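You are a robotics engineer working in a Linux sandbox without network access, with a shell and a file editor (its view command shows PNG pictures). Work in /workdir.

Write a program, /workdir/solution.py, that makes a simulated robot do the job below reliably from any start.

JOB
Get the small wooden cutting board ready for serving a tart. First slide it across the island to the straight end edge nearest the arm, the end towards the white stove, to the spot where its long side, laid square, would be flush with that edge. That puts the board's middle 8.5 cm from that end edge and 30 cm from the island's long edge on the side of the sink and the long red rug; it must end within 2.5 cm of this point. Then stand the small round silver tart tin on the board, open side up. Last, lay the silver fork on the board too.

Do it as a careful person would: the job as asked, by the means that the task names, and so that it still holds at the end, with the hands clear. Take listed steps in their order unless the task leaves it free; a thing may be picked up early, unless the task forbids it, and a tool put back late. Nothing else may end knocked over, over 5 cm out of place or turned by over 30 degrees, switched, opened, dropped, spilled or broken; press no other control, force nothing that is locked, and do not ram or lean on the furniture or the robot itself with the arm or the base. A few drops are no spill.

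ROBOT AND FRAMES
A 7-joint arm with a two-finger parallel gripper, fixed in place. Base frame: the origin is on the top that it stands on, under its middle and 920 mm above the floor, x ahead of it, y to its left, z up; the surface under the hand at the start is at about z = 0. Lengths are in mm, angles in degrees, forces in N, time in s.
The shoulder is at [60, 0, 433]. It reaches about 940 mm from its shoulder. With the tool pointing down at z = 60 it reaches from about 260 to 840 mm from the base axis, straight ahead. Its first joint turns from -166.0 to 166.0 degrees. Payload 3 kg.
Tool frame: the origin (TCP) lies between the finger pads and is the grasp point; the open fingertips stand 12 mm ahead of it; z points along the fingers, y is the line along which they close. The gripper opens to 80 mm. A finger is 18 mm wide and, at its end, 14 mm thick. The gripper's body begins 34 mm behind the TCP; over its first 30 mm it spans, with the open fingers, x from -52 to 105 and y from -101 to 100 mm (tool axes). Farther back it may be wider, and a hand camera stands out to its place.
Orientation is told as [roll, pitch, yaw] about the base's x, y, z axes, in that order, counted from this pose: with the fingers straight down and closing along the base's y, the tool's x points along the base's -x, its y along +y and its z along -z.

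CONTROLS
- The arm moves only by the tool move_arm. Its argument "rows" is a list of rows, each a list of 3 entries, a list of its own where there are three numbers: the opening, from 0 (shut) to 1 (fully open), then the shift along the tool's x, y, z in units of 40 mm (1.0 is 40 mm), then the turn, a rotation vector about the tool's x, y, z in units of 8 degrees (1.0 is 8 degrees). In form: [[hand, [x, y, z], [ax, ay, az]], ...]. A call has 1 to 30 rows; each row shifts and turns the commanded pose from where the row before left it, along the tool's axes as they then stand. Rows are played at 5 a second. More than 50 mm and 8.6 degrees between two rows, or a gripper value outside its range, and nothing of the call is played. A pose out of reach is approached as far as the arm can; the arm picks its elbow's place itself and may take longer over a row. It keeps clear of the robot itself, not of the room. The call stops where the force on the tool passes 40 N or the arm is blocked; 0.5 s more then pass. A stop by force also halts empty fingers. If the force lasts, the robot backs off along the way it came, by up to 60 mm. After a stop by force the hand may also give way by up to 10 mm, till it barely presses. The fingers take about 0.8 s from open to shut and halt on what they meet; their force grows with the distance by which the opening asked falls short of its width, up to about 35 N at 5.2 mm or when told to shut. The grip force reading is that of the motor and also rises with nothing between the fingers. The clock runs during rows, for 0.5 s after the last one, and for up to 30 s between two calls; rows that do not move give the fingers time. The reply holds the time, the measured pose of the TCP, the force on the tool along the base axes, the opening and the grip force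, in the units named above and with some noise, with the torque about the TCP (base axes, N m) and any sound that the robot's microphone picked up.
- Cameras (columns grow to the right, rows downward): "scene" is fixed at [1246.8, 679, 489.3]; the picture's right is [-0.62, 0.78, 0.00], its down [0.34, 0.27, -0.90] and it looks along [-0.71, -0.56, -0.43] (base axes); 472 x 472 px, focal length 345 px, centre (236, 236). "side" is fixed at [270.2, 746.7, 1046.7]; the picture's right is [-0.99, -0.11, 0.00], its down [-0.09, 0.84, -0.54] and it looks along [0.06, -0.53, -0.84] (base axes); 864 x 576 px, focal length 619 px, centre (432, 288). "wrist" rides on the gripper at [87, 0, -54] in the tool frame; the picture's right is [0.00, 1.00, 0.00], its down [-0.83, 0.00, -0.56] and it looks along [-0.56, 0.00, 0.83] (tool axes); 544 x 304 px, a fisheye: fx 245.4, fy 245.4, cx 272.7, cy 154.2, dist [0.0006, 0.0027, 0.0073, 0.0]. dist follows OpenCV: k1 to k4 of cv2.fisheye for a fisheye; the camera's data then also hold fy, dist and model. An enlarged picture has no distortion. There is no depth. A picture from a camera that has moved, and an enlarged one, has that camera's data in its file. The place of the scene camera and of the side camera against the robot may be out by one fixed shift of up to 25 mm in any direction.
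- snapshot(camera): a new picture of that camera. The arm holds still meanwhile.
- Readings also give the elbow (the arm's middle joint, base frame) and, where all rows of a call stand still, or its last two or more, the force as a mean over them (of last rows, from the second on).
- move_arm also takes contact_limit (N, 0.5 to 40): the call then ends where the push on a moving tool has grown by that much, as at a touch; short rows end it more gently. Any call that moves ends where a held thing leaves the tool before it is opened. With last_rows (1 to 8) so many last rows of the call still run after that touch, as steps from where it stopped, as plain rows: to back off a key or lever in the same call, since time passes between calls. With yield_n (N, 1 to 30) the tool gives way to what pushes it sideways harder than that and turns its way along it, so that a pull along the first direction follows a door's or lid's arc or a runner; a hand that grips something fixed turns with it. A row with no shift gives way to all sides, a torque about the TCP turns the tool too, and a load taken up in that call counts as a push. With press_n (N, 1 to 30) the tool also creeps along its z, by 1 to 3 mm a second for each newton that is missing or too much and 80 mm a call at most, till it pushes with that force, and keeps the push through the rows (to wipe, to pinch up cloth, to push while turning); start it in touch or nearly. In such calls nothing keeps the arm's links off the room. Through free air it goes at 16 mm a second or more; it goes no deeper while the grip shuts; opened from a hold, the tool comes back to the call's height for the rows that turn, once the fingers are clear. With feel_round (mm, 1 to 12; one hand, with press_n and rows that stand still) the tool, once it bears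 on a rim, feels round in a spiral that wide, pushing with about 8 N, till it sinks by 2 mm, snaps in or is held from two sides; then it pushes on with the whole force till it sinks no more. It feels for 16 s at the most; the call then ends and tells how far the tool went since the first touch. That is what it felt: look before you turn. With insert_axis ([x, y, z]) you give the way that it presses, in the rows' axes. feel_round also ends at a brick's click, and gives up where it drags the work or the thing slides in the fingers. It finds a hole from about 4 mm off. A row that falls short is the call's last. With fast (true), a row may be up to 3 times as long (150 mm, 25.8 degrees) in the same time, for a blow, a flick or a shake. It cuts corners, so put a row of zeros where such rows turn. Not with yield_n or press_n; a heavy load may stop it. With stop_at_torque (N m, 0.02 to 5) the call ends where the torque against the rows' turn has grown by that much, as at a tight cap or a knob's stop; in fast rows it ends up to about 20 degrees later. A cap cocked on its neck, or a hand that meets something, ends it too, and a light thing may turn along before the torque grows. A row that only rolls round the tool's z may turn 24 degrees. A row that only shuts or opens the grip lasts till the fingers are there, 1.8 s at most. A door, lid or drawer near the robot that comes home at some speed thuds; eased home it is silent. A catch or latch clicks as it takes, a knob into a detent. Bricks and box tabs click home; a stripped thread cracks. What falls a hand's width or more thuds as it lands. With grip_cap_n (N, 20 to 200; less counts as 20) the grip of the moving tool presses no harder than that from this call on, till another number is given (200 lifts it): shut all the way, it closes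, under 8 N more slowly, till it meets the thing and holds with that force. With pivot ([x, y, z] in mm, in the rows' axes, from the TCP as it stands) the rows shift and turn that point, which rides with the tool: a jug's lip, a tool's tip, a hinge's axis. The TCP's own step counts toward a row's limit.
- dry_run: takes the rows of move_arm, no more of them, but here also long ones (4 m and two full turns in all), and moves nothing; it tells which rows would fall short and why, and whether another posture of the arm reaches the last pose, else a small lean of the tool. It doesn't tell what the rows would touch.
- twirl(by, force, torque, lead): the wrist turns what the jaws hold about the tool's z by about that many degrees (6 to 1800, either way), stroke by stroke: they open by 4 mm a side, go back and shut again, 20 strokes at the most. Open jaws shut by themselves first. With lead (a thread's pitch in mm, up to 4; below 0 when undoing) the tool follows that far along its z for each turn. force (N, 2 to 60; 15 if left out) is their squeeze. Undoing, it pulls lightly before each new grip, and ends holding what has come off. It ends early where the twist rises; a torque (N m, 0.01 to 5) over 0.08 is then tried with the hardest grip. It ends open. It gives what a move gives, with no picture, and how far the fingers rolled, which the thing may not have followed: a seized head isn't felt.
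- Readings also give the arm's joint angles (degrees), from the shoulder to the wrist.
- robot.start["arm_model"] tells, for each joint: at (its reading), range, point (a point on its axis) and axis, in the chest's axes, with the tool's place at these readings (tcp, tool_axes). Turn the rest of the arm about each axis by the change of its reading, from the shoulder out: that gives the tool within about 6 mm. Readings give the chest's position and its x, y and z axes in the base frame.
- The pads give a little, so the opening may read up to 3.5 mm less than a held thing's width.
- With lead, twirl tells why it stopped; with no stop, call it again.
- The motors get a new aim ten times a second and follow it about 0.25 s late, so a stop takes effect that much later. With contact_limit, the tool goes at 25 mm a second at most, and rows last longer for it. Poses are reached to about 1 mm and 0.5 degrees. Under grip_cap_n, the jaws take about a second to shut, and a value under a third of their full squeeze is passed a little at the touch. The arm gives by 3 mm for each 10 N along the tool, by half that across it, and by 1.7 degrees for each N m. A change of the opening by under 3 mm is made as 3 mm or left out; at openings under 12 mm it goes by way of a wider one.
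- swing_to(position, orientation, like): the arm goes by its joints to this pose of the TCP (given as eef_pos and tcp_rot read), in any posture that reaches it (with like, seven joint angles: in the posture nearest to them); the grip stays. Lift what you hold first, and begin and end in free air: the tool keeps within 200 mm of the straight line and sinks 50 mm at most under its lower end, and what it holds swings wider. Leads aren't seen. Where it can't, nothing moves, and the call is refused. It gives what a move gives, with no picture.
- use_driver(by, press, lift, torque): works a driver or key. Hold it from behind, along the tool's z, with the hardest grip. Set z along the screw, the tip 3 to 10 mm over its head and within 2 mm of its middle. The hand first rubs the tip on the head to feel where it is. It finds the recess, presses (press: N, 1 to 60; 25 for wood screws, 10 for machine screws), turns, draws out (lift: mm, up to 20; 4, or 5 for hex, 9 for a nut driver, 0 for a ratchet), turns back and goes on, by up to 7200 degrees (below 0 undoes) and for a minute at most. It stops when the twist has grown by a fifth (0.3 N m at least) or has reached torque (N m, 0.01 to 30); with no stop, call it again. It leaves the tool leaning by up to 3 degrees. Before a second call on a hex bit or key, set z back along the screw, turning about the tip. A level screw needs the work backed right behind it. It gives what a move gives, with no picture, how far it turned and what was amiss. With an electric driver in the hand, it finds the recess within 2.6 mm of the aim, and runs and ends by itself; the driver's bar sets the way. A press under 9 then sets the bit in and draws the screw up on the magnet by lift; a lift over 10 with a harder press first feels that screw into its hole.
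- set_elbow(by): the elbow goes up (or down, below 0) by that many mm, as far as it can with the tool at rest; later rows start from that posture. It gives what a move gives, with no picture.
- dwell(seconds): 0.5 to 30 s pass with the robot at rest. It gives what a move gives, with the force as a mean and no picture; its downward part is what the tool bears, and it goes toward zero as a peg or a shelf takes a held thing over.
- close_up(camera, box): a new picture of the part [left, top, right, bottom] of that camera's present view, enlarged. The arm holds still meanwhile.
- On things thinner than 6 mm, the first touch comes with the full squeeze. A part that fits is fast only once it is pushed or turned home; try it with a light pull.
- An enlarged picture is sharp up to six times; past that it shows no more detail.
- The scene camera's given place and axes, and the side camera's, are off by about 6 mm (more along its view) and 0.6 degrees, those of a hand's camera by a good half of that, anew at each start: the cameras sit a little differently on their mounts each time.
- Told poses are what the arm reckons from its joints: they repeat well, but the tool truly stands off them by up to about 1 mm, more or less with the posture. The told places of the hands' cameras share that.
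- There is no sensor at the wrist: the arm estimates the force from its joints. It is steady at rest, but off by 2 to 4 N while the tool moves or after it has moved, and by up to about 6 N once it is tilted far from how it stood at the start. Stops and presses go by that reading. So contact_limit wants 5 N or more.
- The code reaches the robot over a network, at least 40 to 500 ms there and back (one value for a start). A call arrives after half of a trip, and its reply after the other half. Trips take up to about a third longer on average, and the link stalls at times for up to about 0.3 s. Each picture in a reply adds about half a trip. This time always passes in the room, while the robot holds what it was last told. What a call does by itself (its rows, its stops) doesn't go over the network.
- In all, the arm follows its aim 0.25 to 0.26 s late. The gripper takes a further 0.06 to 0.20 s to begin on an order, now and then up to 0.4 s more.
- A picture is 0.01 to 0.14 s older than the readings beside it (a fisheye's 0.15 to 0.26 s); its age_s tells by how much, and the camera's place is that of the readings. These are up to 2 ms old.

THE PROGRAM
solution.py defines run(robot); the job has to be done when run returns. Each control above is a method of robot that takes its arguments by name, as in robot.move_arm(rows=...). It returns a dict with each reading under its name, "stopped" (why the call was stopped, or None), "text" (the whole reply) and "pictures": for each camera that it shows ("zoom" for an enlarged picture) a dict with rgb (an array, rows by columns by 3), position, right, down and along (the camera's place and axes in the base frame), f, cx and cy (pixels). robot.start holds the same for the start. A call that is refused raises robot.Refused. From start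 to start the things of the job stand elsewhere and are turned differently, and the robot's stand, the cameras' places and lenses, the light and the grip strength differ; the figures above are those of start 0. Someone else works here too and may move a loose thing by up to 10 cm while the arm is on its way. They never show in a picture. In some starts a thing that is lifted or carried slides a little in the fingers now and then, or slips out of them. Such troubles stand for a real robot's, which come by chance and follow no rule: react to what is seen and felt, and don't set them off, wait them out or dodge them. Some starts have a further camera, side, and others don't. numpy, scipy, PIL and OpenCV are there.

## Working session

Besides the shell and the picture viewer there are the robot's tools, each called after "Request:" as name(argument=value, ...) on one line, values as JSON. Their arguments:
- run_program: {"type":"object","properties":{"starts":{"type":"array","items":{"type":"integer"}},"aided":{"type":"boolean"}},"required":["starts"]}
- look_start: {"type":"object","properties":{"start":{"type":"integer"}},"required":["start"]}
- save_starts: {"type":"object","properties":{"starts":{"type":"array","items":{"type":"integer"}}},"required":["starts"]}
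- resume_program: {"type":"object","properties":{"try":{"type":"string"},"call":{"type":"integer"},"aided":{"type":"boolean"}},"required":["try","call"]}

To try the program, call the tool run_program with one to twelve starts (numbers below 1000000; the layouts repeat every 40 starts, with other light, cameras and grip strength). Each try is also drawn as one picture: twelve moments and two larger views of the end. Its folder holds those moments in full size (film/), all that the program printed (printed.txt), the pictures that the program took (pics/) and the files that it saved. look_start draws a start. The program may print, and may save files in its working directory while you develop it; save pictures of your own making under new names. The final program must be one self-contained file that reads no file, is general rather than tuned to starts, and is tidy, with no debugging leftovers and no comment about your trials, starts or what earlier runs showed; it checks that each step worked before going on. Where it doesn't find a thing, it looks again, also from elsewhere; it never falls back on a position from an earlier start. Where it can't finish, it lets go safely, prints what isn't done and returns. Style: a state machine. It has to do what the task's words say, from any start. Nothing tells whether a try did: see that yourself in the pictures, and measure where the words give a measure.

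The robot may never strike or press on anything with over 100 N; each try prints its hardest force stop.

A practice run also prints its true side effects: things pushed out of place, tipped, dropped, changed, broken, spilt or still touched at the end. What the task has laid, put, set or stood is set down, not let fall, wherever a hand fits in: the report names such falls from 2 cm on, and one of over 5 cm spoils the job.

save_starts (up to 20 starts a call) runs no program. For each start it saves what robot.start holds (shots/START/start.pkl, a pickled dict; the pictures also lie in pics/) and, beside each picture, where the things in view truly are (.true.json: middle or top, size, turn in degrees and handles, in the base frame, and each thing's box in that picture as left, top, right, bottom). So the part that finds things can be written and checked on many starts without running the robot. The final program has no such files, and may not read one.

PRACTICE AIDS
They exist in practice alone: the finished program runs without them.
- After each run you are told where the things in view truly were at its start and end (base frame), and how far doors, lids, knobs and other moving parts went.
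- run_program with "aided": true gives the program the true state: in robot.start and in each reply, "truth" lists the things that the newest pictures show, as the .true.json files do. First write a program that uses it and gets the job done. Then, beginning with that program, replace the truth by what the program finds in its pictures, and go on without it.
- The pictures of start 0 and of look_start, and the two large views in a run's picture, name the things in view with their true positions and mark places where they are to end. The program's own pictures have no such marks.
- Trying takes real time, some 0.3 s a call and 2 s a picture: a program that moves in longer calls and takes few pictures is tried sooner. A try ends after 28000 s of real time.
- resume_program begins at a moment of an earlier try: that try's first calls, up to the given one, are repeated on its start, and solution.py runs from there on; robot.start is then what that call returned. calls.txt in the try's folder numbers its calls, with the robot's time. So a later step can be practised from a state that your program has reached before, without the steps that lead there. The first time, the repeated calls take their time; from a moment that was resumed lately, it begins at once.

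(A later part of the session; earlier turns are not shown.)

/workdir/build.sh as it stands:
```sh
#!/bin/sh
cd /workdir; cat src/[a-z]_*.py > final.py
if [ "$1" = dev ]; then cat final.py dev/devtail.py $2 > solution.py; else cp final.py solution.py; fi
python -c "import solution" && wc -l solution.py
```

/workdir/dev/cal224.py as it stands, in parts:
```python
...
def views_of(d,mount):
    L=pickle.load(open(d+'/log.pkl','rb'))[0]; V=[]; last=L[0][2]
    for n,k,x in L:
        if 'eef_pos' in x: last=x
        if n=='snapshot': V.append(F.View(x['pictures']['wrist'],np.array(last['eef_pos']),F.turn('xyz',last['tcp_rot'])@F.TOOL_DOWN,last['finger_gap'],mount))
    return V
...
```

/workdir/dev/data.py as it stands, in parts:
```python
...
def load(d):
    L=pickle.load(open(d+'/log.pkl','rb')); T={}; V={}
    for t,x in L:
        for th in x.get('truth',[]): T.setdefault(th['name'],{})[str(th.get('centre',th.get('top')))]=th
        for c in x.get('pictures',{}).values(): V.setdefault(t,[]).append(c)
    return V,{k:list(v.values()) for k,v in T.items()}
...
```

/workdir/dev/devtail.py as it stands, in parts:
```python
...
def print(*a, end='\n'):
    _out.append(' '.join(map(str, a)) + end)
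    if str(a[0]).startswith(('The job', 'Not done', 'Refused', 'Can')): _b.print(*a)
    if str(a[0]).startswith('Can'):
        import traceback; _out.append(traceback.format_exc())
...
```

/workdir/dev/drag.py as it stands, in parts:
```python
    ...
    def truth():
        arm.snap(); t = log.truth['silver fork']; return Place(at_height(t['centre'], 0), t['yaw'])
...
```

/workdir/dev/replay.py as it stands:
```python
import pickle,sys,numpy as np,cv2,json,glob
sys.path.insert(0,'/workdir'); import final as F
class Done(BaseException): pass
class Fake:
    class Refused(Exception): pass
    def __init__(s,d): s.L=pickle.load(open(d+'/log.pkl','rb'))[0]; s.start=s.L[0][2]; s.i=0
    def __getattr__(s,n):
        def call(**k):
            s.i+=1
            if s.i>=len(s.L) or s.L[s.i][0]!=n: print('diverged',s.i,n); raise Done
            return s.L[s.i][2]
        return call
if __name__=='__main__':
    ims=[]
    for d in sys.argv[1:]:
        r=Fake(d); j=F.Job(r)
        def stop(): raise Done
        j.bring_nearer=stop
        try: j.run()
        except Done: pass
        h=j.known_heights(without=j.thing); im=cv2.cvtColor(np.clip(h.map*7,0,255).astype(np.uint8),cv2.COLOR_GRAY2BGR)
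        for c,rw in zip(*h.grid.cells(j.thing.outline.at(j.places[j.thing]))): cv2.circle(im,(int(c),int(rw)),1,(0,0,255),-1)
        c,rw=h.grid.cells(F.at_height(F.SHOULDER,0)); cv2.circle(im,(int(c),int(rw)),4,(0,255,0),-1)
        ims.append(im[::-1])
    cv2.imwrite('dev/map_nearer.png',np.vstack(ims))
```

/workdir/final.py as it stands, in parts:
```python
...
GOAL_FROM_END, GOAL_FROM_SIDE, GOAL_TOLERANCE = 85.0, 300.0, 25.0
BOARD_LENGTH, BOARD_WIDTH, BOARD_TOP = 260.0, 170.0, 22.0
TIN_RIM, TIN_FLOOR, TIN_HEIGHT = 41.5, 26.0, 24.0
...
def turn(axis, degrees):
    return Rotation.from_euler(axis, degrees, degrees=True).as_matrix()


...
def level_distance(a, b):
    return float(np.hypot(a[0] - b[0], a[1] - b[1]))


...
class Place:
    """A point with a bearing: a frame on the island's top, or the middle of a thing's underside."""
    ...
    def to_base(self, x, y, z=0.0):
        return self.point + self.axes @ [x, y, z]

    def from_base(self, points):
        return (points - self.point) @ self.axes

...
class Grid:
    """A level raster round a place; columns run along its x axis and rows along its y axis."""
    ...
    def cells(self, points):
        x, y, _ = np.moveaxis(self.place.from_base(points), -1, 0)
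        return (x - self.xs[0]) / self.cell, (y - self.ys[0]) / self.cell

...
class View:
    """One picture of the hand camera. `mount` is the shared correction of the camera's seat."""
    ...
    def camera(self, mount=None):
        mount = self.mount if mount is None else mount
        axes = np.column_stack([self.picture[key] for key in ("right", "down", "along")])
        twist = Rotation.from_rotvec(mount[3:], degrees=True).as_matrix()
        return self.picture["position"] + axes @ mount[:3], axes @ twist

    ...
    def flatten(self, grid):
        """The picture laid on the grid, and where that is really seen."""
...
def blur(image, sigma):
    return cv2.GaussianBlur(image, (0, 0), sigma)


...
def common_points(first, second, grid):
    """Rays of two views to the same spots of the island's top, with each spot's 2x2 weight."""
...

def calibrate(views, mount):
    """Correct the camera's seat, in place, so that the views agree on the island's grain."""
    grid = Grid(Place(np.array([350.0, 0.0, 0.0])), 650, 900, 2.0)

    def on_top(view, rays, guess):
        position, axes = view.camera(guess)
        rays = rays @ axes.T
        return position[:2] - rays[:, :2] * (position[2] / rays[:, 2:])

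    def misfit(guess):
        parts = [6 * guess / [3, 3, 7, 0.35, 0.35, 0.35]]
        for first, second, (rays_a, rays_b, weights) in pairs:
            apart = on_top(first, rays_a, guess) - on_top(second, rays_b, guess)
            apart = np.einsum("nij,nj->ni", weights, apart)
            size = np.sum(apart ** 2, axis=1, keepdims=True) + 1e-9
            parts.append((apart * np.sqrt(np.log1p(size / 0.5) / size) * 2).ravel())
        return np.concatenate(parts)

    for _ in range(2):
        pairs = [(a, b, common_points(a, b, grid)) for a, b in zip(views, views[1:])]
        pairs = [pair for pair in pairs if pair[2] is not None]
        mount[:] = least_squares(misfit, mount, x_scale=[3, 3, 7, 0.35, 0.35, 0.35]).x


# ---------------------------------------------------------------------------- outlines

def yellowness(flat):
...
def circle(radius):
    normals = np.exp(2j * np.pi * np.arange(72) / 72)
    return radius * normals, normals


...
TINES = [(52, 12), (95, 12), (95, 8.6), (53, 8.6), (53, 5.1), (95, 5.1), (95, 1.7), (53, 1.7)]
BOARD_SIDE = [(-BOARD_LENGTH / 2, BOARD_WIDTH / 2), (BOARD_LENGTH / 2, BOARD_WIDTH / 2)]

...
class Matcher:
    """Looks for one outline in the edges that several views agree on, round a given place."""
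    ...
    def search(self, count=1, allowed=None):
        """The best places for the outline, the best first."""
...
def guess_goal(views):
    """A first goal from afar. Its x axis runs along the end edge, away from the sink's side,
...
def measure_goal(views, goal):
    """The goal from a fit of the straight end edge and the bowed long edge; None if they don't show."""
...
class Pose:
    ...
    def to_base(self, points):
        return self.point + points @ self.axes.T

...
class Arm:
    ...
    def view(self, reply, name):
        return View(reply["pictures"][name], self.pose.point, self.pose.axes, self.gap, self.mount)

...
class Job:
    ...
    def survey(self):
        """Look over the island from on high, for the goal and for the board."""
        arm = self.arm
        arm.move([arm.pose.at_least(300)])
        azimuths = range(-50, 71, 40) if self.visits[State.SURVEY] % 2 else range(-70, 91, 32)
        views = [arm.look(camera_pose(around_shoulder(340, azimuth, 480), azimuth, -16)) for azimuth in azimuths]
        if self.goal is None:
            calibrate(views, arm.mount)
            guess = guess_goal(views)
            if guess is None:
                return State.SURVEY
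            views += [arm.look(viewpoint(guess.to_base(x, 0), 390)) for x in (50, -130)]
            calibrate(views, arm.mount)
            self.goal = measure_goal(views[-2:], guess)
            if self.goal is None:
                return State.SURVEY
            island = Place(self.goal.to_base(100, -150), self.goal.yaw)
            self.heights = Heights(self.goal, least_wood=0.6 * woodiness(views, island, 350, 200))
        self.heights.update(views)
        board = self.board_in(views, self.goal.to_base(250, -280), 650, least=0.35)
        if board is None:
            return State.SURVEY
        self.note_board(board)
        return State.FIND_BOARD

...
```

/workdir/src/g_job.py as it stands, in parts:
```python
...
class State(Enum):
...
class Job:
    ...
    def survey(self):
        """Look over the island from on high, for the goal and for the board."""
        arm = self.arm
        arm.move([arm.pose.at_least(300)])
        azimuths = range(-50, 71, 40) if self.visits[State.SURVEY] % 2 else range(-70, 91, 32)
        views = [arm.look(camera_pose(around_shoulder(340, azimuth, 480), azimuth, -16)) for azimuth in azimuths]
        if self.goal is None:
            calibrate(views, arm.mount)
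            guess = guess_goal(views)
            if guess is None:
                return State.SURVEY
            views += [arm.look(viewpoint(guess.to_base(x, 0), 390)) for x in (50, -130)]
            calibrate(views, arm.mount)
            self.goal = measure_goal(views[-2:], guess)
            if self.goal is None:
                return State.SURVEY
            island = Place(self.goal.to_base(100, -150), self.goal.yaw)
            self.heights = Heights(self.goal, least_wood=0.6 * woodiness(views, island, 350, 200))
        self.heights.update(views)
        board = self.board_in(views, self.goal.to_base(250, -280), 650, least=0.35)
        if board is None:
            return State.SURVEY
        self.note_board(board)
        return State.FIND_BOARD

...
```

```bash
cd /workdir && cat > dev/cal224b.py <<'E'
import sys; sys.path.insert(0,'/workdir/dev')
from cal224 import *
from scipy.optimize import least_squares
d=sys.argv[1]
mount=np.zeros(6); V=views_of(d,mount)
L=pickle.load(open(d+'/log.pkl','rb'))[0]
T={}
for n,k,x in L:
    for t in x.get('truth',[]) or []: T.setdefault(t['name'],t)
b=T['bread board']; B=F.Place(np.array([*b['centre'][:2],0.]),b['yaw']); print(B)
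# board sides seen in each view: offsets of the four edges from the truth, uncorrected camera
for i,v in enumerate(V[:int(sys.argv[2])]):
    g=F.Grid(F.Place(B.point+21*F.UP,B.yaw),170,125,0.5); flat,seen=v.flatten(g)
    if seen.mean()<0.8: continue
    t=F.blur(flat[...,0],2); gx,gy=np.gradient(t)[::-1]
    px=gx[(np.abs(g.ys)<60)].mean(0); py=gy[:,(np.abs(g.xs)<100)].mean(1)
    def pk(p,c,at,s):
        m=np.abs(c-at)<25; return c[m][np.argmax(s*p[m])]
    e=[pk(px,g.xs,-130,1),pk(px,g.xs,130,-1),pk(py,g.ys,-85,1),pk(py,g.ys,85,-1)]
    print(i,v.picture['position'].round(),np.round(e,1),'size',e[1]-e[0],e[3]-e[2],'age',v.picture.get('age_s'))
    if i in (6,7): cv2.imwrite('dev/b%d.png'%i,flat[::-1,:,::-1])
E
python dev/cal224b.py runs/036_start224 22; python dev/cal224b.py runs/036_start223 8
```

```text
Place(point=array([156., 573.,   0.]), yaw=-45.0, score=0.0, lean=(0.0, 0.0))
2 [355. 170. 479.] [-114.   137.   -87.5   76. ] size 251.0 163.5 age 0.222
3 [176. 319. 479.] [-121.5  131.5  -85.    79.5] size 253.0 164.5 age 0.225
4 [269. 392. 390.] [-119.   131.5  -81.5   82. ] size 250.5 163.5 age 0.241
5 [173. 508. 390.] [-124.5  126.5  -80.    83.5] size 251.0 163.5 age 0.222
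6 [135. 452. 379.] [-125.   126.5  -82.5   81.5] size 251.5 164.0 age 0.227
7 [202. 462. 380.] [-124.5  127.   -81.5   82. ] size 251.5 163.5 age 0.228
8 [ 74. 484. 379.] [-125.   126.5  -83.    81. ] size 251.5 164.0 age 0.244
12 [365. 148. 479.] [-113.5  137.5  -87.5   76. ] size 251.0 163.5 age 0.229
13 [240. 289. 479.] [-119.5  132.5  -85.5   79. ] size 252.0 164.5 age 0.218
14 [ 60. 340. 480.] [-125.   128.5  -85.5   80. ] size 253.5 165.5 age 0.242
15 [131. 452. 379.] [-124.5  126.5  -82.5   81.5] size 251.0 164.0 age 0.236
16 [198. 460. 379.] [-124.5  127.   -82.    82. ] size 251.5 164.0 age 0.229
17 [ 69. 481. 379.] [-125.5  126.5  -83.    81. ] size 252.0 164.0 age 0.239
20 [355. 170. 480.] [-113.5  137.5  -87.5   76. ] size 251.0 163.5 age 0.229
21 [177. 320. 478.] [-122.   131.   -85.    79.5] size 253.0 164.5 age 0.231
Place(point=array([203., 636.,   0.]), yaw=-45.0, score=0.0, lean=(0.0, 0.0))
2 [354. 170. 479.] [-134.5  137.5  -87.    82.5] size 272.0 169.5 age 0.229
3 [176. 319. 477.] [-131.5  130.5  -86.5   82.5] size 262.0 169.0 age 0.255
4 [340. 470. 388.] [-130.   133.   -87.5   81. ] size 263.0 168.5 age 0.229
5 [238. 585. 390.] [-128.5  130.   -86.5   82. ] size 258.5 168.5 age 0.246
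6 [177. 523. 379.] [-129.   129.5  -86.5   82.5] size 258.5 169.0 age 0.248[ WARN:0@0.887] global loadsave.cpp:1063 imwrite_ Unsupported depth image for selected encoder is fallbacked to CV_8U.
[ WARN:0@0.908] global loadsave.cpp:1063 imwrite_ Unsupported depth image for selected encoder is fallbacked to CV_8U.
```

```bash
cd /workdir && cat > dev/cal224c.py <<'E'
import sys; sys.path.insert(0,'/workdir/dev')
from cal224 import *
from scipy.optimize import least_squares
d=sys.argv[1]
mount=np.zeros(6); V=views_of(d,mount)[:6]
for z in (0,-7,-13,-20,7):
    mount[:]=[0,0,z,0,0,0]; F.calibrate(V[:4],mount); a=mount.copy(); F.calibrate(V,mount); print(z,a.round(2),mount.round(2))
grid=F.Grid(F.Place(np.array([350.,0,0])),650,900,2.0)
mount[:]=[0,0,-13,0,0,0]; F.calibrate(V,mount)
ims=[]
for a,b in zip(V,V[1:]):
    ra,rb,w=F.common_points(a,b,grid)
    def top(v,r):
        p,ax=v.camera(); r=r@ax.T; return p[:2]-r[:,:2]*(p[2]/r[:,2:])
    pa,pb=top(a,ra),top(b,rb)
    im=np.ascontiguousarray(np.clip((a.flatten(grid)[0]*a.flatten(grid)[1][...,None]),0,255).astype(np.uint8)[...,::-1])
    for p,q,ww in zip(pa,pb,w):
        c=np.array(grid.cells(np.array([*p,0.]))); e=c+(q-p)/2*5
        bad=np.linalg.norm(ww@(q-p))>1.5
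        cv2.line(im,tuple(c.astype(int).tolist()),tuple(e.astype(int).tolist()),(255,0,0) if bad else (0,255,0),1); cv2.circle(im,tuple(c.astype(int).tolist()),2,(255,0,0) if bad else (0,255,0),-1)
    ims.append(im[::-1])
cv2.imwrite('dev/flows.png',np.hstack(ims[1:4]))
E
python dev/cal224c.py runs/036_start224
```

```text
0 [ 0.32 -1.13 -4.17  0.1   0.3   0.11] [ 2.26 -4.49 -0.76  0.18  0.4  -0.2 ]
-7 [ 0.32 -1.13 -4.11  0.1   0.3   0.11] [ 0.33 -0.18 -4.93  0.09  0.29  0.13]
-13 [ 0.32 -1.11 -4.15  0.1   0.3   0.11] [ 0.57 -0.6  -4.43  0.11  0.3   0.09]
-20 [ 0.32 -1.12 -4.15  0.1   0.3   0.11] [ 0.39 -0.33 -4.77  0.1   0.29  0.12]
7 [ 0.32 -1.11 -4.15  0.1   0.3   0.11] [ 2.21 -4.45 -0.75  0.18  0.39 -0.19]
```

View /workdir/dev/flows.png

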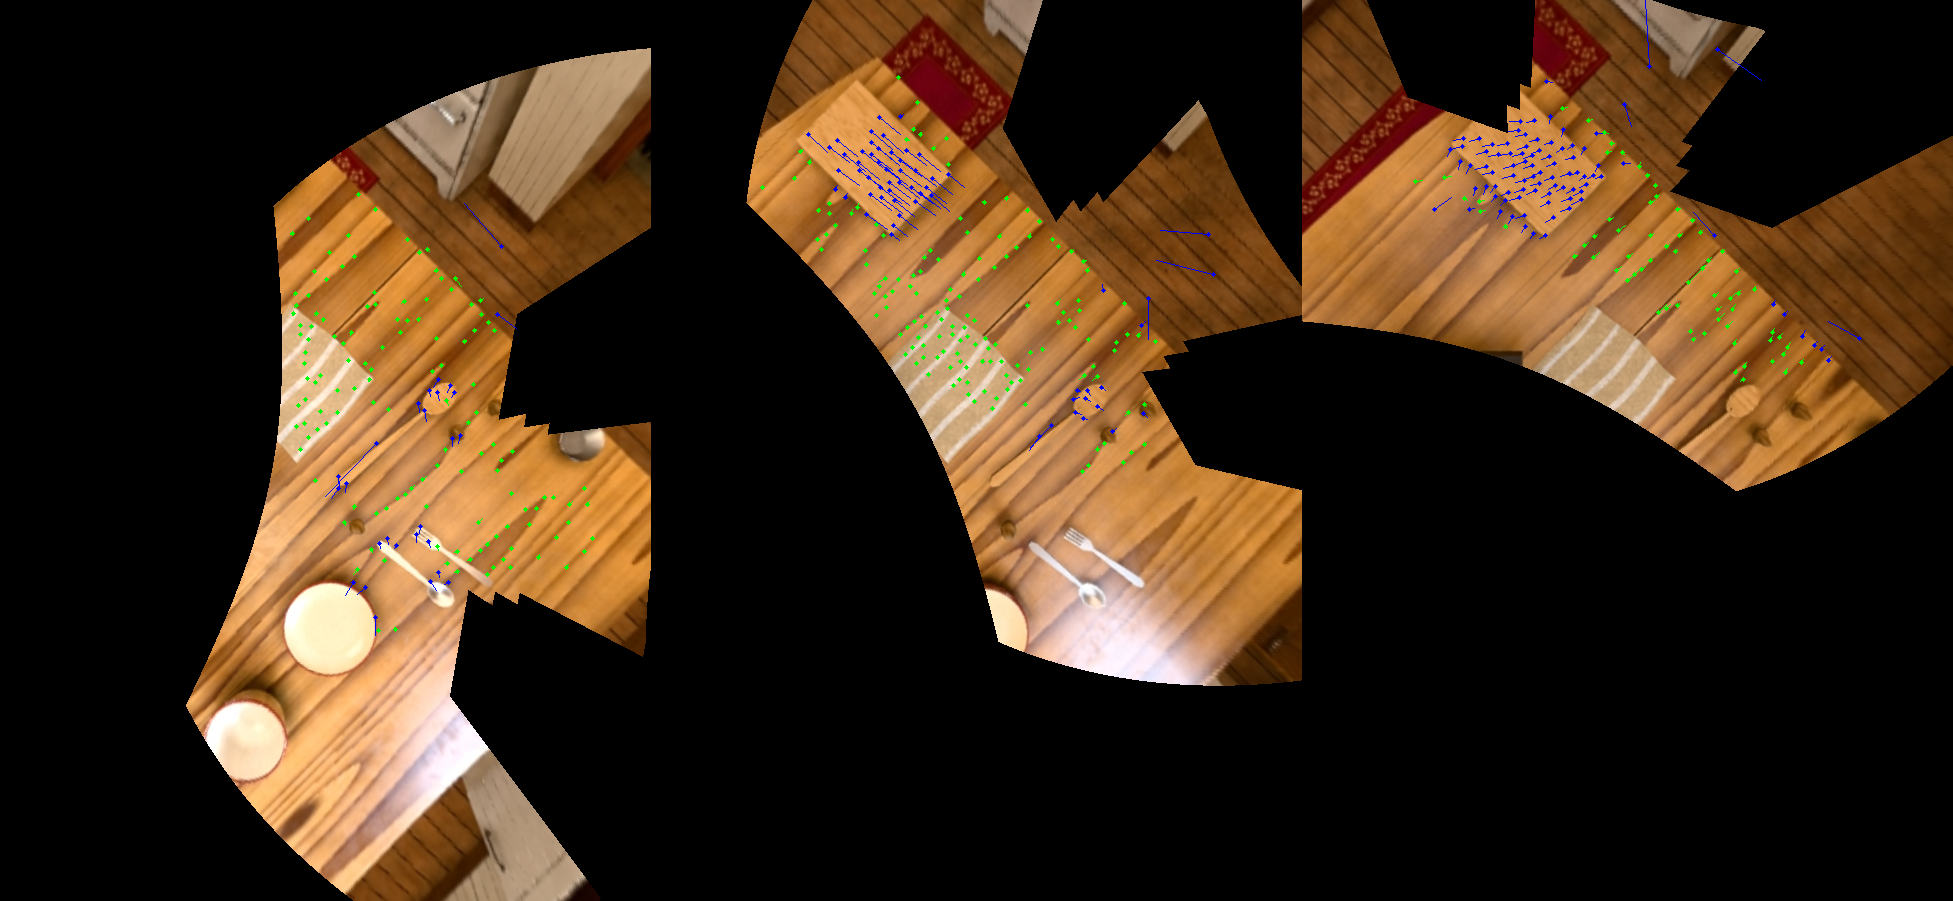

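```bash
cd /workdir && cat > dev/calset.py <<'E'
"""Collect, per start, the survey views and the first board view with the truth."""
import sys; sys.path.insert(0,'/workdir/dev')
import pickle,glob,os,numpy as np
out={}
for d in sorted(glob.glob('runs/0[12][0-9]_start*')+glob.glob('runs/03[0-9]_start*')):
    s=int(d.split('start')[1])
    if not os.path.exists(d+'/log.pkl') or not os.path.exists(d+'/dev.txt'): continue
    try: L=pickle.load(open(d+'/log.pkl','rb'))[0]
    except Exception as e: continue
    if L[0][2].get('t',1)!=0: continue
    T={}; V=[]; last=L[0][2]; tb=None
    for n,k,x in L:
        if 'eef_pos' in x: last=x
        for t in x.get('truth',[]) or []: T[t['name']]=t
        if n=='snapshot':
            V.append((x['pictures']['wrist'],np.array(last['eef_pos']),last['tcp_rot'],last['finger_gap']))
            if len(V)==7: break
    if len(V)==7 and abs(V[0][0]['position'][2]-480)<5 and abs(V[4][0]['position'][2]-390)<5 and abs(V[6][0]['position'][2]-380)<5 and 'island end' in T and 'bread board' in T:
        out[s]=(V,T)
print(len(out),sorted(out))
pickle.dump(out,open('dev/calset.pkl','wb'))
E
time python dev/calset.py
```

```text
94 [0, 1, 2, 3, 4, 5, 6, 7, 8, 9, 10, 11, 12, 13, 14, 15, 16, 17, 18, 19, 30, 35, 36, 37, 38, 40, 45, 46, 47, 49, 52, 55, 56, 59, 60, 61, 62, 63, 64, 65, 66, 67, 70, 71, 73, 75, 76, 77, 78, 79, 83, 84, 85, 88, 90, 94, 96, 110, 111, 121, 122, 131, 137, 138, 150, 190, 200, 201, 202, 203, 205, 206, 207, 208, 209, 210, 211, 212, 213, 214, 215, 216, 217, 218, 219, 220, 221, 222, 223, 224, 225, 226, 230, 270]
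real	0m3.216s
user	0m1.124s
sys	0m2.079s
```

```bash
cd /workdir && cat > dev/caleval.py <<'E'
import sys,pickle,numpy as np,importlib,os
os.environ['OMP_NUM_THREADS']='1'
sys.path.insert(0,'/workdir'); sys.path.insert(0,'/workdir/dev')
F=importlib.import_module(sys.argv[1])
import cv2; cv2.setNumThreads(1)
from multiprocessing import Pool
S=pickle.load(open('dev/calset.pkl','rb'))
def one(s):
    V,T=S[s]; mount=np.zeros(6)
    V=[F.View(p,e,F.turn('xyz',r)@F.TOOL_DOWN,g,mount) for p,e,r,g in V]
    I=T['island end']; G=F.Place(F.Place(np.array(I['top']),I['yaw']).to_base(-280.7,393.9),I['yaw'])
    F.calibrate(V[:4],mount); m4=mount.copy(); guess=F.guess_goal(V[:4]); F.calibrate(V[:6],mount)
    goal=F.measure_goal(V[4:6],guess); ge=G.from_base(goal.point)[:2] if goal else np.full(2,99.)
    b=T['bread board']; B=F.Place(np.array([*b['centre'][:2],0.]),b['yaw'])
    p=F.Matcher(F.BOARD,[V[6]],B,260,260,2.5).search(1)[0]
    g=F.Grid(F.Place(B.point+21*F.UP,B.yaw),170,125,0.5); flat,seen=V[6].flatten(g)
    t=F.blur(flat[...,0],2); gx,gy=np.gradient(t)[::-1]
    px=gx[(np.abs(g.ys)<60)].mean(0); py=gy[:,(np.abs(g.xs)<100)].mean(1)
    def pk(p,c,at,s):
        m=np.abs(c-at)<9; return c[m][np.argmax(s*p[m])]
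    e=[pk(px,g.xs,-130,1),pk(px,g.xs,130,-1),pk(py,g.ys,-85,1),pk(py,g.ys,85,-1)]
    return s,m4,mount,ge,p.score,F.level_distance(p.point,B.point),e[1]-e[0],e[3]-e[2]
if __name__=='__main__':
    R=Pool(2).map(one,[int(a) for a in sys.argv[2:]] or sorted(S))
    pickle.dump(R,open('dev/caleval_%s.pkl'%sys.argv[1],'wb'))
    for s,m4,m,ge,sc,err,l,w in R:
        if len(R)<20 or sc<0.68 or np.hypot(*ge)>3.5 or abs(m4[2]-m[2])>1.5: print(s,'z4 %.1f'%m4[2],m.round(1),'goal',ge.round(1),'score %.2f err %.1f size %.1f %.1f'%(sc,err,l,w))
    A=np.array([[*r[3],*r[4:]] for r in R]); print('median',np.median(A,0).round(2),'p5',np.percentile(A,5,0).round(2),'p95',np.percentile(A,95,0).round(2))
E
cp final.py dev/old036.py; time python dev/caleval.py old036
```

```text
1 z4 6.4 [ 1.   4.1  3.2 -0.   0.3 -0.3] goal [0.  1.4] score 0.78 err 2.5 size 257.5 167.5
4 z4 4.8 [ 3.3  2.2  2.3  0.   0.  -0.1] goal [-1.2  2.2] score 0.69 err 1.3 size 256.0 167.0
5 z4 -2.7 [ 1.8  1.9 -5.  -0.2 -0.2 -0.3] goal [-0.1  0.6] score 0.74 err 2.5 size 256.5 167.0
8 z4 -7.9 [  1.9   2.3 -10.2   0.2   0.6  -0.4] goal [-0.5 -0.2] score 0.78 err 2.5 size 256.5 167.5
13 z4 6.3 [ 1.3  2.8  4.6 -0.3  0.  -0.1] goal [-1.   1.2] score 0.73 err 0.0 size 255.5 167.0
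15 z4 5.9 [ 3.3  2.   3.7 -0.2  0.2  0.1] goal [-1.2  0.8] score 0.81 err 2.5 size 256.5 167.5
16 z4 4.4 [-0.1  1.6  2.5 -0.4 -0.2 -0.2] goal [1.3 0.1] score 0.71 err 2.5 size 255.0 166.5
17 z4 -3.8 [ 0.8 -0.2 -5.3  0.1 -0.2  0.1] goal [-1.4  3.8] score 0.83 err 0.0 size 257.5 168.0
19 z4 1.7 [ 0.9  2.9 -0.7  0.1 -0.2 -0.3] goal [ 0.1 -0.9] score 0.75 err 2.5 size 256.0 166.5
40 z4 -3.1 [-0.8  1.2 -5.2  0.2  0.1  0.1] goal [0.2 0.4] score 0.77 err 2.5 size 256.5 166.5
45 z4 -2.7 [-4.6  0.6 -4.5  0.4 -0.1 -0.3] goal [-0.5  1.2] score 0.77 err 2.5 size 257.0 167.5
46 z4 -3.4 [ 2.   1.1 -5.2 -0.   0.6  0.1] goal [-1.3  1.3] score 0.81 err 0.0 size 257.0 167.5
47 z4 -9.4 [  1.6   0.4 -11.2   0.1  -0.   -0.3] goal [0.4 0.7] score 0.73 err 2.5 size 255.5 167.0
52 z4 3.3 [ 3.   3.9  0.7 -0.  -0.  -0. ] goal [-0.2 -0.2] score 0.75 err 2.5 size 255.5 167.0
55 z4 -1.0 [-1.1  2.3 -3.9  0.1 -0.  -0.3] goal [-0.3  0.8] score 0.78 err 2.5 size 256.5 167.5
56 z4 3.4 [-0.5  2.3  0.8 -0.1 -0.4 -0.2] goal [0.4 1.1] score 0.76 err 0.0 size 256.5 167.5
60 z4 4.6 [-0.4  3.2  2.9 -0.   0.3 -0.2] goal [0.1 0.5] score 0.72 err 3.5 size 255.5 167.0
62 z4 0.8 [ 6.  -4.4  3.1 -0.1 -0.2 -0.4] goal [-3.   2.2] score 0.81 err 0.0 size 258.0 168.0
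63 z4 -2.4 [ 2.3 -3.2 -0.9  0.3 -0.1  0. ] goal [0.5 1. ] score 0.81 err 2.5 size 256.0 167.5
64 z4 5.6 [3.7 2.8 4.1 0.2 0.3 0. ] goal [0.2 0.8] score 0.75 err 2.5 size 256.0 167.0
70 z4 1.1 [ 5.5  2.3 -1.4  0.3  0.2 -0.1] goal [0.4 1.1] score 0.81 err 0.0 size 257.0 167.5
71 z4 2.1 [ 0.9 -1.5  3.6  0.  -0.1 -0.1] goal [-2.5  2.6] score 0.78 err 0.0 size 258.0 168.0
73 z4 -0.9 [ 2.5  1.2 -2.8  0.4  0.1 -0.2] goal [-1.7  0.8] score 0.74 err 2.5 size 256.5 167.5
83 z4 9.1 [ 0.2  4.2  6.5 -0.  -0.1 -0.3] goal [-2.1  2.6] score 0.70 err 2.5 size 257.5 167.0
84 z4 -6.2 [ 4.4  1.2 -8.1 -0.4  0.  -0. ] goal [-0.5  1.7] score 0.73 err 0.1 size 256.5 167.0
88 z4 -0.9 [ 3.4  2.3 -3.   0.2  0.2 -0.1] goal [ 2.3 -1.3] score 0.69 err 3.5 size 254.5 166.0
94 z4 2.4 [ 2.1  1.7  0.4  0.1 -0.   0.2] goal [0.1 1.4] score 0.78 err 3.5 size 257.0 168.0
110 z4 8.3 [-0.   5.5  4.9 -0.1  0.2 -0.3] goal [0.8 0.1] score 0.71 err 2.5 size 255.5 167.0
121 z4 -6.3 [-1.   0.3 -7.9  0.  -0.   0.1] goal [-0.3  1.7] score 0.81 err 2.5 size 257.5 168.0
137 z4 9.3 [1.4 2.4 7.7 0.1 0.1 0.1] goal [-1.1  2.4] score 0.80 err 0.0 size 257.0 167.5
138 z4 3.8 [ 0.6 -1.5  3.8  0.4 -0.2 -0.2] goal [-4.   0.6] score 0.78 err 3.5 size 257.0 167.5
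200 z4 5.9 [ 3.9  2.8  3.6 -0.2 -0.   0.3] goal [0.9 3. ] score 0.75 err 2.5 size 256.5 167.0
203 z4 -1.7 [ 6.7  1.3 -4.1 -0.2 -0.3  0.1] goal [-1.2  0.4] score 0.70 err 2.5 size 256.5 166.5
208 z4 5.9 [ 4.5  2.8  4.   0.3 -0.  -0.6] goal [0.7 0.1] score 0.73 err 2.5 size 255.5 166.5
214 z4 2.9 [ 1.1  1.1  1.  -0.3  0.1 -0.1] goal [-2.6  2.3] score 0.80 err 2.5 size 257.0 168.0
215 z4 -0.6 [ 2.   3.6 -4.2 -0.1  0.   0.1] goal [-1.1  0.9] score 0.76 err 2.5 size 256.5 167.0
216 z4 0.2 [ 0.8  1.5 -1.6 -0.1  0.  -0.1] goal [ 3.  -0.1] score 0.68 err 2.5 size 254.5 166.0
217 z4 6.2 [ 1.2  2.7  3.7 -0.2 -0.2 -0.3] goal [-0.8  1.2] score 0.82 err 2.5 size 257.0 167.5
218 z4 -3.1 [ 3.7  0.3 -3.6  0.5  0.3 -0.3] goal [-4.8  1.7] score 0.74 err 5.0 size 256.5 167.5
222 z4 3.6 [1.5 3.1 1.5 0.1 0.2 0. ] goal [-2.   1.7] score 0.77 err 0.0 size 256.5 167.5
224 z4 -4.2 [ 2.3 -4.5 -0.8  0.2  0.4 -0.2] goal [ 4.4 -7.5] score 0.38 err 136.1 size 250.0 166.0
225 z4 2.0 [ 1.6  4.3 -1.6 -0.3  0.  -0.1] goal [-0.6  2.6] score 0.82 err 2.5 size 257.0 168.5
270 z4 9.5 [ 3.8  3.9  7.8  0.3  0.  -0.3] goal [-0.5  1.2] score 0.78 err 0.0 size 256.0 167.0
median [ -0.48   1.04   0.76   2.5  256.5  167.5 ] p5 [ -2.65  -0.57   0.69   0.   255.5  166.5 ] p95 [  1.58   2.69   0.81   3.54 257.5  168.  ]
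real	3m16.507s
user	6m4.253s
sys	0m15.901s
```

```bash
cd /workdir && python - <<'E'
import re
p='src/b_view.py'; s=open(p).read()
old=s[s.index("def calibrate(views, mount):"):]
new='''def calibrate(views, mount):
    """Correct the camera's seat, in place, so that the views agree on the grain of the island and of the board."""
    grid = Grid(Place(np.array([350.0, 0.0, 0.0])), 650, 900, 2.0)
    levels = np.array([0.0, BOARD_TOP])[:, None, None]
    usual = np.array([3, 3, 7, 0.35, 0.35, 0.35])

    def on_levels(view, rays, guess):
        position, axes = view.camera(guess)
        rays = rays @ axes.T
        return position[:2] - rays[:, :2] * (position[2] - levels) / rays[:, 2:]

    def misfit(guess):
        parts = [6 * guess / usual]
        for first, second, (rays_a, rays_b, weights) in pairs:
            apart = on_levels(first, rays_a, guess) - on_levels(second, rays_b, guess)
            on_top, raised = np.einsum("nij,lnj->lni", weights, apart)
            sizes = np.sum(on_top ** 2, axis=1, keepdims=True), np.sum(raised ** 2, axis=1, keepdims=True)
            apart, size = np.where(sizes[0] < sizes[1], on_top, raised), np.minimum(*sizes) + 1e-9
            parts.append((apart * np.sqrt(np.log1p(size / 0.5) / size) * 2).ravel())
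        return np.concatenate(parts)

    for _ in range(2):
        pairs = [(a, b, common_points(a, b, grid)) for a, b in zip(views, views[1:])]
        pairs = [pair for pair in pairs if pair[2] is not None]
        mount[:] = least_squares(misfit, mount, x_scale=usual).x
'''
open(p,'w').write(s.replace(old,new))
p='src/c_find.py'; s=open(p).read()
s=s.replace("BOARD_SIDE = [(-BOARD_LENGTH / 2, BOARD_WIDTH / 2), (BOARD_LENGTH / 2, BOARD_WIDTH / 2)]","BOARD_SIDE = [(end * (BOARD_LENGTH / 2 - BOARD_BEVEL), BOARD_WIDTH / 2 - BOARD_BEVEL) for end in (-1, 1)]")
open(p,'w').write(s)
p='src/a_head.py'; s=open(p).read()
s=s.replace("BOARD_LENGTH, BOARD_WIDTH, BOARD_TOP = 260.0, 170.0, 22.0","BOARD_LENGTH, BOARD_WIDTH, BOARD_TOP, BOARD_BEVEL = 260.0, 170.0, 22.0, 1.4")
open(p,'w').write(s)
E
./build.sh; cp final.py dev/new037.py; time python dev/caleval.py new037
```

```text
1230 solution.py
1 z4 6.3 [ 0.8  4.7  2.8 -0.   0.3 -0.2] goal [-0.3  2.1] score 0.83 err 1.8 size 257.5 168.0
4 z4 4.8 [ 3.2  2.2  2.4  0.   0.  -0.1] goal [-1.1  2.2] score 0.76 err 1.6 size 256.0 167.0
5 z4 -3.1 [ 1.6  2.  -5.  -0.2 -0.2 -0.3] goal [-0.   0.5] score 0.81 err 1.7 size 256.5 167.5
8 z4 -8.7 [  1.4   2.9 -11.5   0.1   0.6  -0.3] goal [-1.3  1.3] score 0.80 err 1.8 size 258.0 168.5
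11 z4 2.3 [-0.1  2.7  0.6 -0.   0.5 -0.2] goal [-5.   2.1] score 0.42 err 103.8 size 267.0 175.0
12 z4 3.3 [ 0.1  2.6  1.8  0.2 -0.2 -0.2] goal [-4.   1.6] score 0.80 err 3.6 size 257.5 168.0
13 z4 -8.0 [  1.5   6.5 -13.6  -0.3   0.   -0.1] goal [-8.3  4.4] score 0.51 err 4.2 size 268.5 175.5
15 z4 -8.5 [  3.2   6.2 -14.   -0.1   0.2   0.1] goal [-8.   4.3] score 0.46 err 7.6 size 269.0 175.5
17 z4 -4.1 [ 1.  -0.3 -5.3  0.1 -0.2  0.1] goal [-1.5  3.6] score 0.84 err 1.2 size 257.5 168.0
18 z4 6.4 [-0.1  3.1  4.5  0.5  0.1  0.2] goal [-3.4  1.6] score 0.81 err 1.3 size 258.0 167.5
19 z4 0.9 [ 0.6  3.8 -2.   0.1 -0.2 -0.2] goal [-0.8  0.7] score 0.82 err 1.6 size 257.0 167.5
30 z4 3.7 [-0.  -1.   5.3  0.1 -0.2 -0.3] goal [-1.1  2.3] score 0.81 err 1.5 size 256.5 168.0
40 z4 -3.0 [-0.9  1.4 -5.1  0.2  0.1  0.1] goal [0.3 0.3] score 0.82 err 1.9 size 256.5 166.5
46 z4 -3.5 [ 1.7  1.1 -5.2 -0.   0.6  0.1] goal [-1.2  1.3] score 0.84 err 1.5 size 256.5 167.5
47 z4 -9.8 [  1.3   1.  -11.9   0.1  -0.   -0.2] goal [-0.1  1.4] score 0.83 err 1.7 size 256.5 168.0
52 z4 2.9 [ 2.5  5.3 -0.4 -0.  -0.   0.1] goal [-0.9  1.5] score 0.82 err 1.6 size 257.0 167.5
55 z4 -1.7 [-1.6  2.6 -4.8  0.1 -0.  -0.2] goal [-0.6  1.8] score 0.85 err 1.8 size 257.0 168.0
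56 z4 2.5 [-0.4  2.2  0.7 -0.  -0.3 -0.2] goal [0.2 0.9] score 0.84 err 1.8 size 256.5 167.0
60 z4 4.2 [-1.   4.2  2.2 -0.   0.3 -0.1] goal [-0.2  1.5] score 0.80 err 1.5 size 256.5 167.5
62 z4 0.7 [ 5.8 -4.1  3.  -0.1 -0.2 -0.4] goal [-2.9  2.3] score 0.82 err 1.4 size 258.0 168.5
64 z4 5.3 [2.8 4.1 2.7 0.2 0.3 0.2] goal [-0.9  2.5] score 0.82 err 1.5 size 258.0 167.5
67 z4 -6.8 [  0.1   4.9 -11.5  -0.1  -0.1  -0.2] goal [-8.   2.8] score 0.50 err 5.4 size 268.5 175.5
70 z4 0.7 [ 5.5  2.3 -1.5  0.3  0.2 -0.1] goal [0.3 1.2] score 0.86 err 1.8 size 257.0 167.5
71 z4 2.0 [ 0.9 -1.5  3.5  0.  -0.1 -0.1] goal [-2.5  2.5] score 0.82 err 1.3 size 258.0 168.0
73 z4 -1.3 [ 2.   1.6 -3.5  0.4  0.1 -0.1] goal [-2.   1.6] score 0.82 err 1.6 size 257.0 168.0
76 z4 -7.4 [  2.1   4.8 -11.6  -0.1  -0.2   0. ] goal [-7.6  3.5] score 0.49 err 6.6 size 270.0 175.5
83 z4 -5.2 [ -0.2   8.7 -11.6   0.1  -0.1  -0.3] goal [-9.5  6.2] score 0.47 err 6.0 size 271.0 176.0
84 z4 -6.5 [ 4.5  1.2 -8.2 -0.4  0.  -0. ] goal [-0.6  1.6] score 0.82 err 1.8 size 256.5 167.0
88 z4 -1.0 [ 2.8  4.2 -5.2  0.2  0.2  0. ] goal [0.5 1.4] score 0.78 err 1.2 size 256.0 167.5
90 z4 5.1 [ 1.3  3.2  2.2 -0.2  0.   0.6] goal [-0.5  1.9] score 0.84 err 1.6 size 258.0 168.5
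94 z4 2.2 [ 1.7  2.1 -0.   0.1 -0.   0.2] goal [0.1 1.8] score 0.84 err 1.9 size 257.5 168.0
110 z4 -5.7 [ -0.    9.4 -13.2  -0.    0.2  -0.3] goal [-7.1  3.3] score 0.50 err 6.5 size 268.0 175.0
121 z4 -6.4 [-1.1  0.6 -8.2  0.  -0.   0.1] goal [-0.4  2.1] score 0.84 err 1.8 size 258.0 168.5
131 z4 -0.6 [ 2.3  1.6 -2.6 -0.1 -0.2  0.1] goal [-1.9  1.8] score 0.80 err 1.8 size 257.5 169.0
137 z4 -5.1 [  1.9   5.7 -10.1   0.2   0.1   0.1] goal [-8.1  4.6] score 0.47 err 6.5 size 269.0 175.5
138 z4 3.8 [ 0.2 -0.7  3.1  0.4 -0.2 -0.1] goal [-4.5  1.5] score 0.82 err 1.9 size 257.5 168.0
200 z4 -8.3 [  3.7   6.9 -15.4  -0.2  -0.1   0.4] goal [-6.3  7. ] score 0.47 err 9.0 size 270.5 176.0
201 z4 -5.9 [  3.4   5.4 -10.5   0.1  -0.1   0.2] goal [-7.5  5.5] score 0.46 err 6.4 size 269.5 176.0
203 z4 -1.7 [ 6.6  1.4 -4.1 -0.2 -0.3  0.1] goal [-1.2  0.3] score 0.75 err 1.8 size 256.5 166.5
208 z4 5.2 [ 3.8  3.8  2.4  0.2 -0.  -0.5] goal [-0.4  2. ] score 0.80 err 1.5 size 257.0 167.5
210 z4 2.9 [-2.3  2.1  1.1  0.2  0.5  0.1] goal [-1.1  1.7] score 0.84 err 1.6 size 258.0 168.0
211 z4 -0.4 [ 7.1  1.4 -2.3 -0.1  0.2  0.1] goal [0.9 1.8] score 0.83 err 2.0 size 257.0 168.5
215 z4 -1.0 [ 1.8  4.  -4.6 -0.1  0.   0.2] goal [-1.4  1.3] score 0.82 err 1.7 size 256.5 167.5
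217 z4 5.9 [ 1.3  2.6  3.6 -0.2 -0.2 -0.3] goal [-0.8  1.1] score 0.85 err 1.9 size 257.0 168.0
218 z4 -3.2 [ 3.3  1.4 -4.6  0.5  0.3 -0.2] goal [-5.2  2.9] score 0.80 err 3.6 size 258.0 168.0
222 z4 3.4 [1.4 3.1 1.5 0.1 0.2 0. ] goal [-2.   1.7] score 0.82 err 1.5 size 257.0 167.5
224 z4 -4.3 [-0.9  2.8 -7.7  0.1  0.2  0.3] goal [-0.2  1.9] score 0.83 err 1.5 size 257.0 167.5
225 z4 2.0 [ 1.7  4.4 -1.7 -0.3  0.  -0.1] goal [-0.7  2.6] score 0.84 err 1.7 size 257.5 168.5
270 z4 -5.1 [  3.2   9.  -11.    0.4   0.   -0.2] goal [-8.   5.2] score 0.46 err 6.6 size 269.0 175.5
median [ -0.92   1.67   0.82   1.69 257.   168.  ] p5 [ -8.01   0.26   0.47   1.28 256.   166.5 ] p95 [  0.85   4.46   0.85   6.53 269.   175.5 ]
real	3m37.063s
user	6m31.583s
sys	0m14.877s
```

```bash
cd /workdir && python - <<'E'
p='src/b_view.py'; s=open(p).read()
old=s[s.index("def calibrate(views, mount):"):]
new='''def calibrate(views, mount, heights):
    """Correct the camera's seat, in place, so that the views agree on the grain of wood at these heights."""
    grid = Grid(Place(np.array([350.0, 0.0, 0.0])), 650, 900, 2.0)
    usual = np.array([3, 3, 7, 0.35, 0.35, 0.35])

    def at_heights(view, rays, guess):
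        position, axes = view.camera(guess)
        rays = rays @ axes.T
        return position[:2] - np.multiply.outer(position[2] - heights, rays[:, :2] / rays[:, 2:])

    def misfit(guess):
        parts = [6 * guess / usual]
        for first, second, (rays_a, rays_b, weights) in pairs:
            apart = at_heights(first, rays_a, guess) - at_heights(second, rays_b, guess)
            apart = np.einsum("nij,hnj->hni", weights, apart)
            apart = apart[np.sum(apart ** 2, axis=-1).argmin(axis=0), np.arange(len(weights))]
            size = np.sum(apart ** 2, axis=1, keepdims=True) + 1e-9
            parts.append((apart * np.sqrt(np.log1p(size / 0.5) / size) * 2).ravel())
        return np.concatenate(parts)

    for _ in range(2):
        pairs = [(a, b, common_points(a, b, grid)) for a, b in zip(views, views[1:])]
        pairs = [pair for pair in pairs if pair[2] is not None]
        mount[:] = least_squares(misfit, mount, x_scale=usual).x
'''
open(p,'w').write(s.replace(old,new))
p='src/g_job.py'; s=open(p).read()
s=s.replace("""            calibrate(views, arm.mount)
            guess""","""            calibrate(views, arm.mount, [0.0])
            guess""").replace("""            calibrate(views, arm.mount)
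            self.goal""","""            calibrate(views, arm.mount, [0.0, BOARD_TOP])
            self.goal""")
open(p,'w').write(s)
p='dev/caleval.py'; s=open(p).read()
s=s.replace("F.calibrate(V[:4],mount)","F.calibrate(V[:4],mount,[0.])").replace("F.calibrate(V[:6],mount)","F.calibrate(V[:6],mount,[0.,22.])").replace("sc<0.68 or np.hypot(*ge)>3.5 or abs(m4[2]-m[2])>1.5","sc<0.77 or np.hypot(*ge)>3.8 or abs(m4[2]-m[2])>3.5")
open(p,'w').write(s)
E
./build.sh; cp final.py dev/new037.py; time python dev/caleval.py new037
```

```text
1229 solution.py
1 z4 6.4 [ 0.8  4.7  2.8 -0.   0.3 -0.2] goal [-0.2  2.1] score 0.83 err 1.9 size 257.5 168.0
3 z4 -3.8 [ 0.9 -0.5 -4.4 -0.2 -0.1 -0.3] goal [-0.3  1. ] score 0.75 err 1.6 size 256.5 167.0
4 z4 4.8 [ 3.2  2.2  2.4  0.   0.  -0.1] goal [-1.1  2.2] score 0.76 err 1.6 size 256.0 167.0
8 z4 -7.9 [  1.4   2.9 -11.5   0.1   0.6  -0.3] goal [-1.3  1.3] score 0.81 err 1.9 size 258.0 168.5
12 z4 3.8 [ 0.1  2.6  1.8  0.2 -0.2 -0.2] goal [-3.9  1.6] score 0.80 err 3.6 size 257.5 168.0
17 z4 -3.9 [ 0.9 -0.3 -5.3  0.1 -0.2  0.1] goal [-1.5  3.7] score 0.84 err 1.5 size 257.5 168.0
19 z4 1.7 [ 0.6  3.8 -2.   0.1 -0.2 -0.2] goal [-0.8  0.7] score 0.82 err 1.7 size 257.0 167.5
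52 z4 3.3 [ 2.5  5.3 -0.4 -0.  -0.   0.1] goal [-0.9  1.5] score 0.82 err 1.6 size 257.0 167.5
55 z4 -1.0 [-1.6  2.7 -4.8  0.1 -0.  -0.2] goal [-0.6  1.9] score 0.85 err 1.7 size 257.0 168.0
61 z4 5.5 [-0.5  0.7  6.2  0.1  0.1 -0.3] goal [2.  2.2] score 0.73 err 3.9 size 257.0 166.5
83 z4 9.0 [ 0.2  4.1  6.5 -0.  -0.1 -0.3] goal [-2.   2.5] score 0.76 err 1.6 size 257.5 166.5
88 z4 -1.0 [ 2.8  4.2 -5.2  0.2  0.2  0. ] goal [0.5 1.4] score 0.78 err 1.2 size 256.0 167.5
110 z4 8.3 [-0.2  5.5  4.7 -0.1  0.2 -0.3] goal [0.7 0.2] score 0.82 err 1.9 size 255.5 167.0
138 z4 3.8 [ 0.1 -0.6  3.1  0.4 -0.2 -0.1] goal [-4.3  1.6] score 0.82 err 1.9 size 257.5 168.0
203 z4 -1.7 [ 6.7  1.4 -4.  -0.2 -0.3  0. ] goal [-1.2  0.4] score 0.75 err 1.7 size 256.5 166.5
208 z4 5.9 [ 3.8  3.8  2.4  0.2 -0.  -0.5] goal [-0.4  2. ] score 0.80 err 1.6 size 257.0 167.5
215 z4 -0.6 [ 1.8  4.  -4.6 -0.1  0.   0.2] goal [-1.4  1.3] score 0.82 err 1.7 size 256.5 167.5
218 z4 -3.1 [ 3.3  1.4 -4.6  0.5  0.3 -0.2] goal [-5.4  2.9] score 0.80 err 3.6 size 258.0 168.0
221 z4 4.7 [ 4.4  2.   3.6  0.   0.1 -0.1] goal [0.5 1.3] score 0.72 err 1.5 size 256.5 166.5
225 z4 2.0 [ 1.7  4.4 -1.7 -0.3  0.  -0.1] goal [-0.7  2.6] score 0.84 err 1.7 size 257.5 168.5
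median [ -0.8    1.58   0.82   1.65 257.   167.5 ] p5 [-2.6300e+00  2.3000e-01  7.6000e-01  1.2300e+00  2.5582e+02  1.6650e+02] p95 [  1.06   2.84   0.85   2.5  258.   168.5 ]
real	3m29.227s
user	6m24.986s
sys	0m14.342s
```

```bash
cd /workdir && python - <<'E'
p='src/g_job.py'; s=open(p).read()
s=s.replace('''        """Look over the island from on high, for the goal and for the board."""''','''        """Look over the island from on high for the board and, till the work has begun, for the goal."""''')
s=s.replace("""        if self.goal is None:
            calibrate(views, arm.mount, [0.0])""","""        if not (self.visits[State.SLIDE_BOARD] or self.visits[State.FIND_THING]):
            calibrate(views, arm.mount, [0.0])""")
open(p,'w').write(s)
E
./build.sh dev; cat build.sh; cat dev/endcheck.py
```

```text
1301 solution.py
#!/bin/sh
cd /workdir; cat src/[a-z]_*.py > final.py
if [ "$1" = dev ]; then cat final.py dev/devtail.py $2 > solution.py; else cp final.py solution.py; fi
python -c "import solution" && wc -l solution.py
# end state of aided dev runs from the truth in their logs
import sys,glob,pickle,numpy as np
def R(a):
    a=np.radians(a);return np.array([[np.cos(a),-np.sin(a)],[np.sin(a),np.cos(a)]])
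for d in sorted(glob.glob(f'runs/{sys.argv[1]}_*')):
    L=pickle.load(open(d+'/log.pkl','rb'))[0]; T={}
    for n,k,x in L:
        for t in x.get('truth',[]) or []: T[t['name']]=t
    I,b,t,f=(T[n] for n in('island end','bread board','tart tin','silver fork'))
    g=np.array(I['top'][:2])+R(I['yaw'])@[-280.7,393.9]; B=np.array(b['centre'][:2]); loc=lambda o:(R(b['yaw']).T@(np.array(o['centre'][:2])-B)).round().tolist()
    print(d[-8:],'miss %.0f'%np.linalg.norm(g-B),'tin',loc(t),t['centre'][2],t.get('tilt'),'fork',loc(f),f['centre'][2],f.get('tilt'))
```

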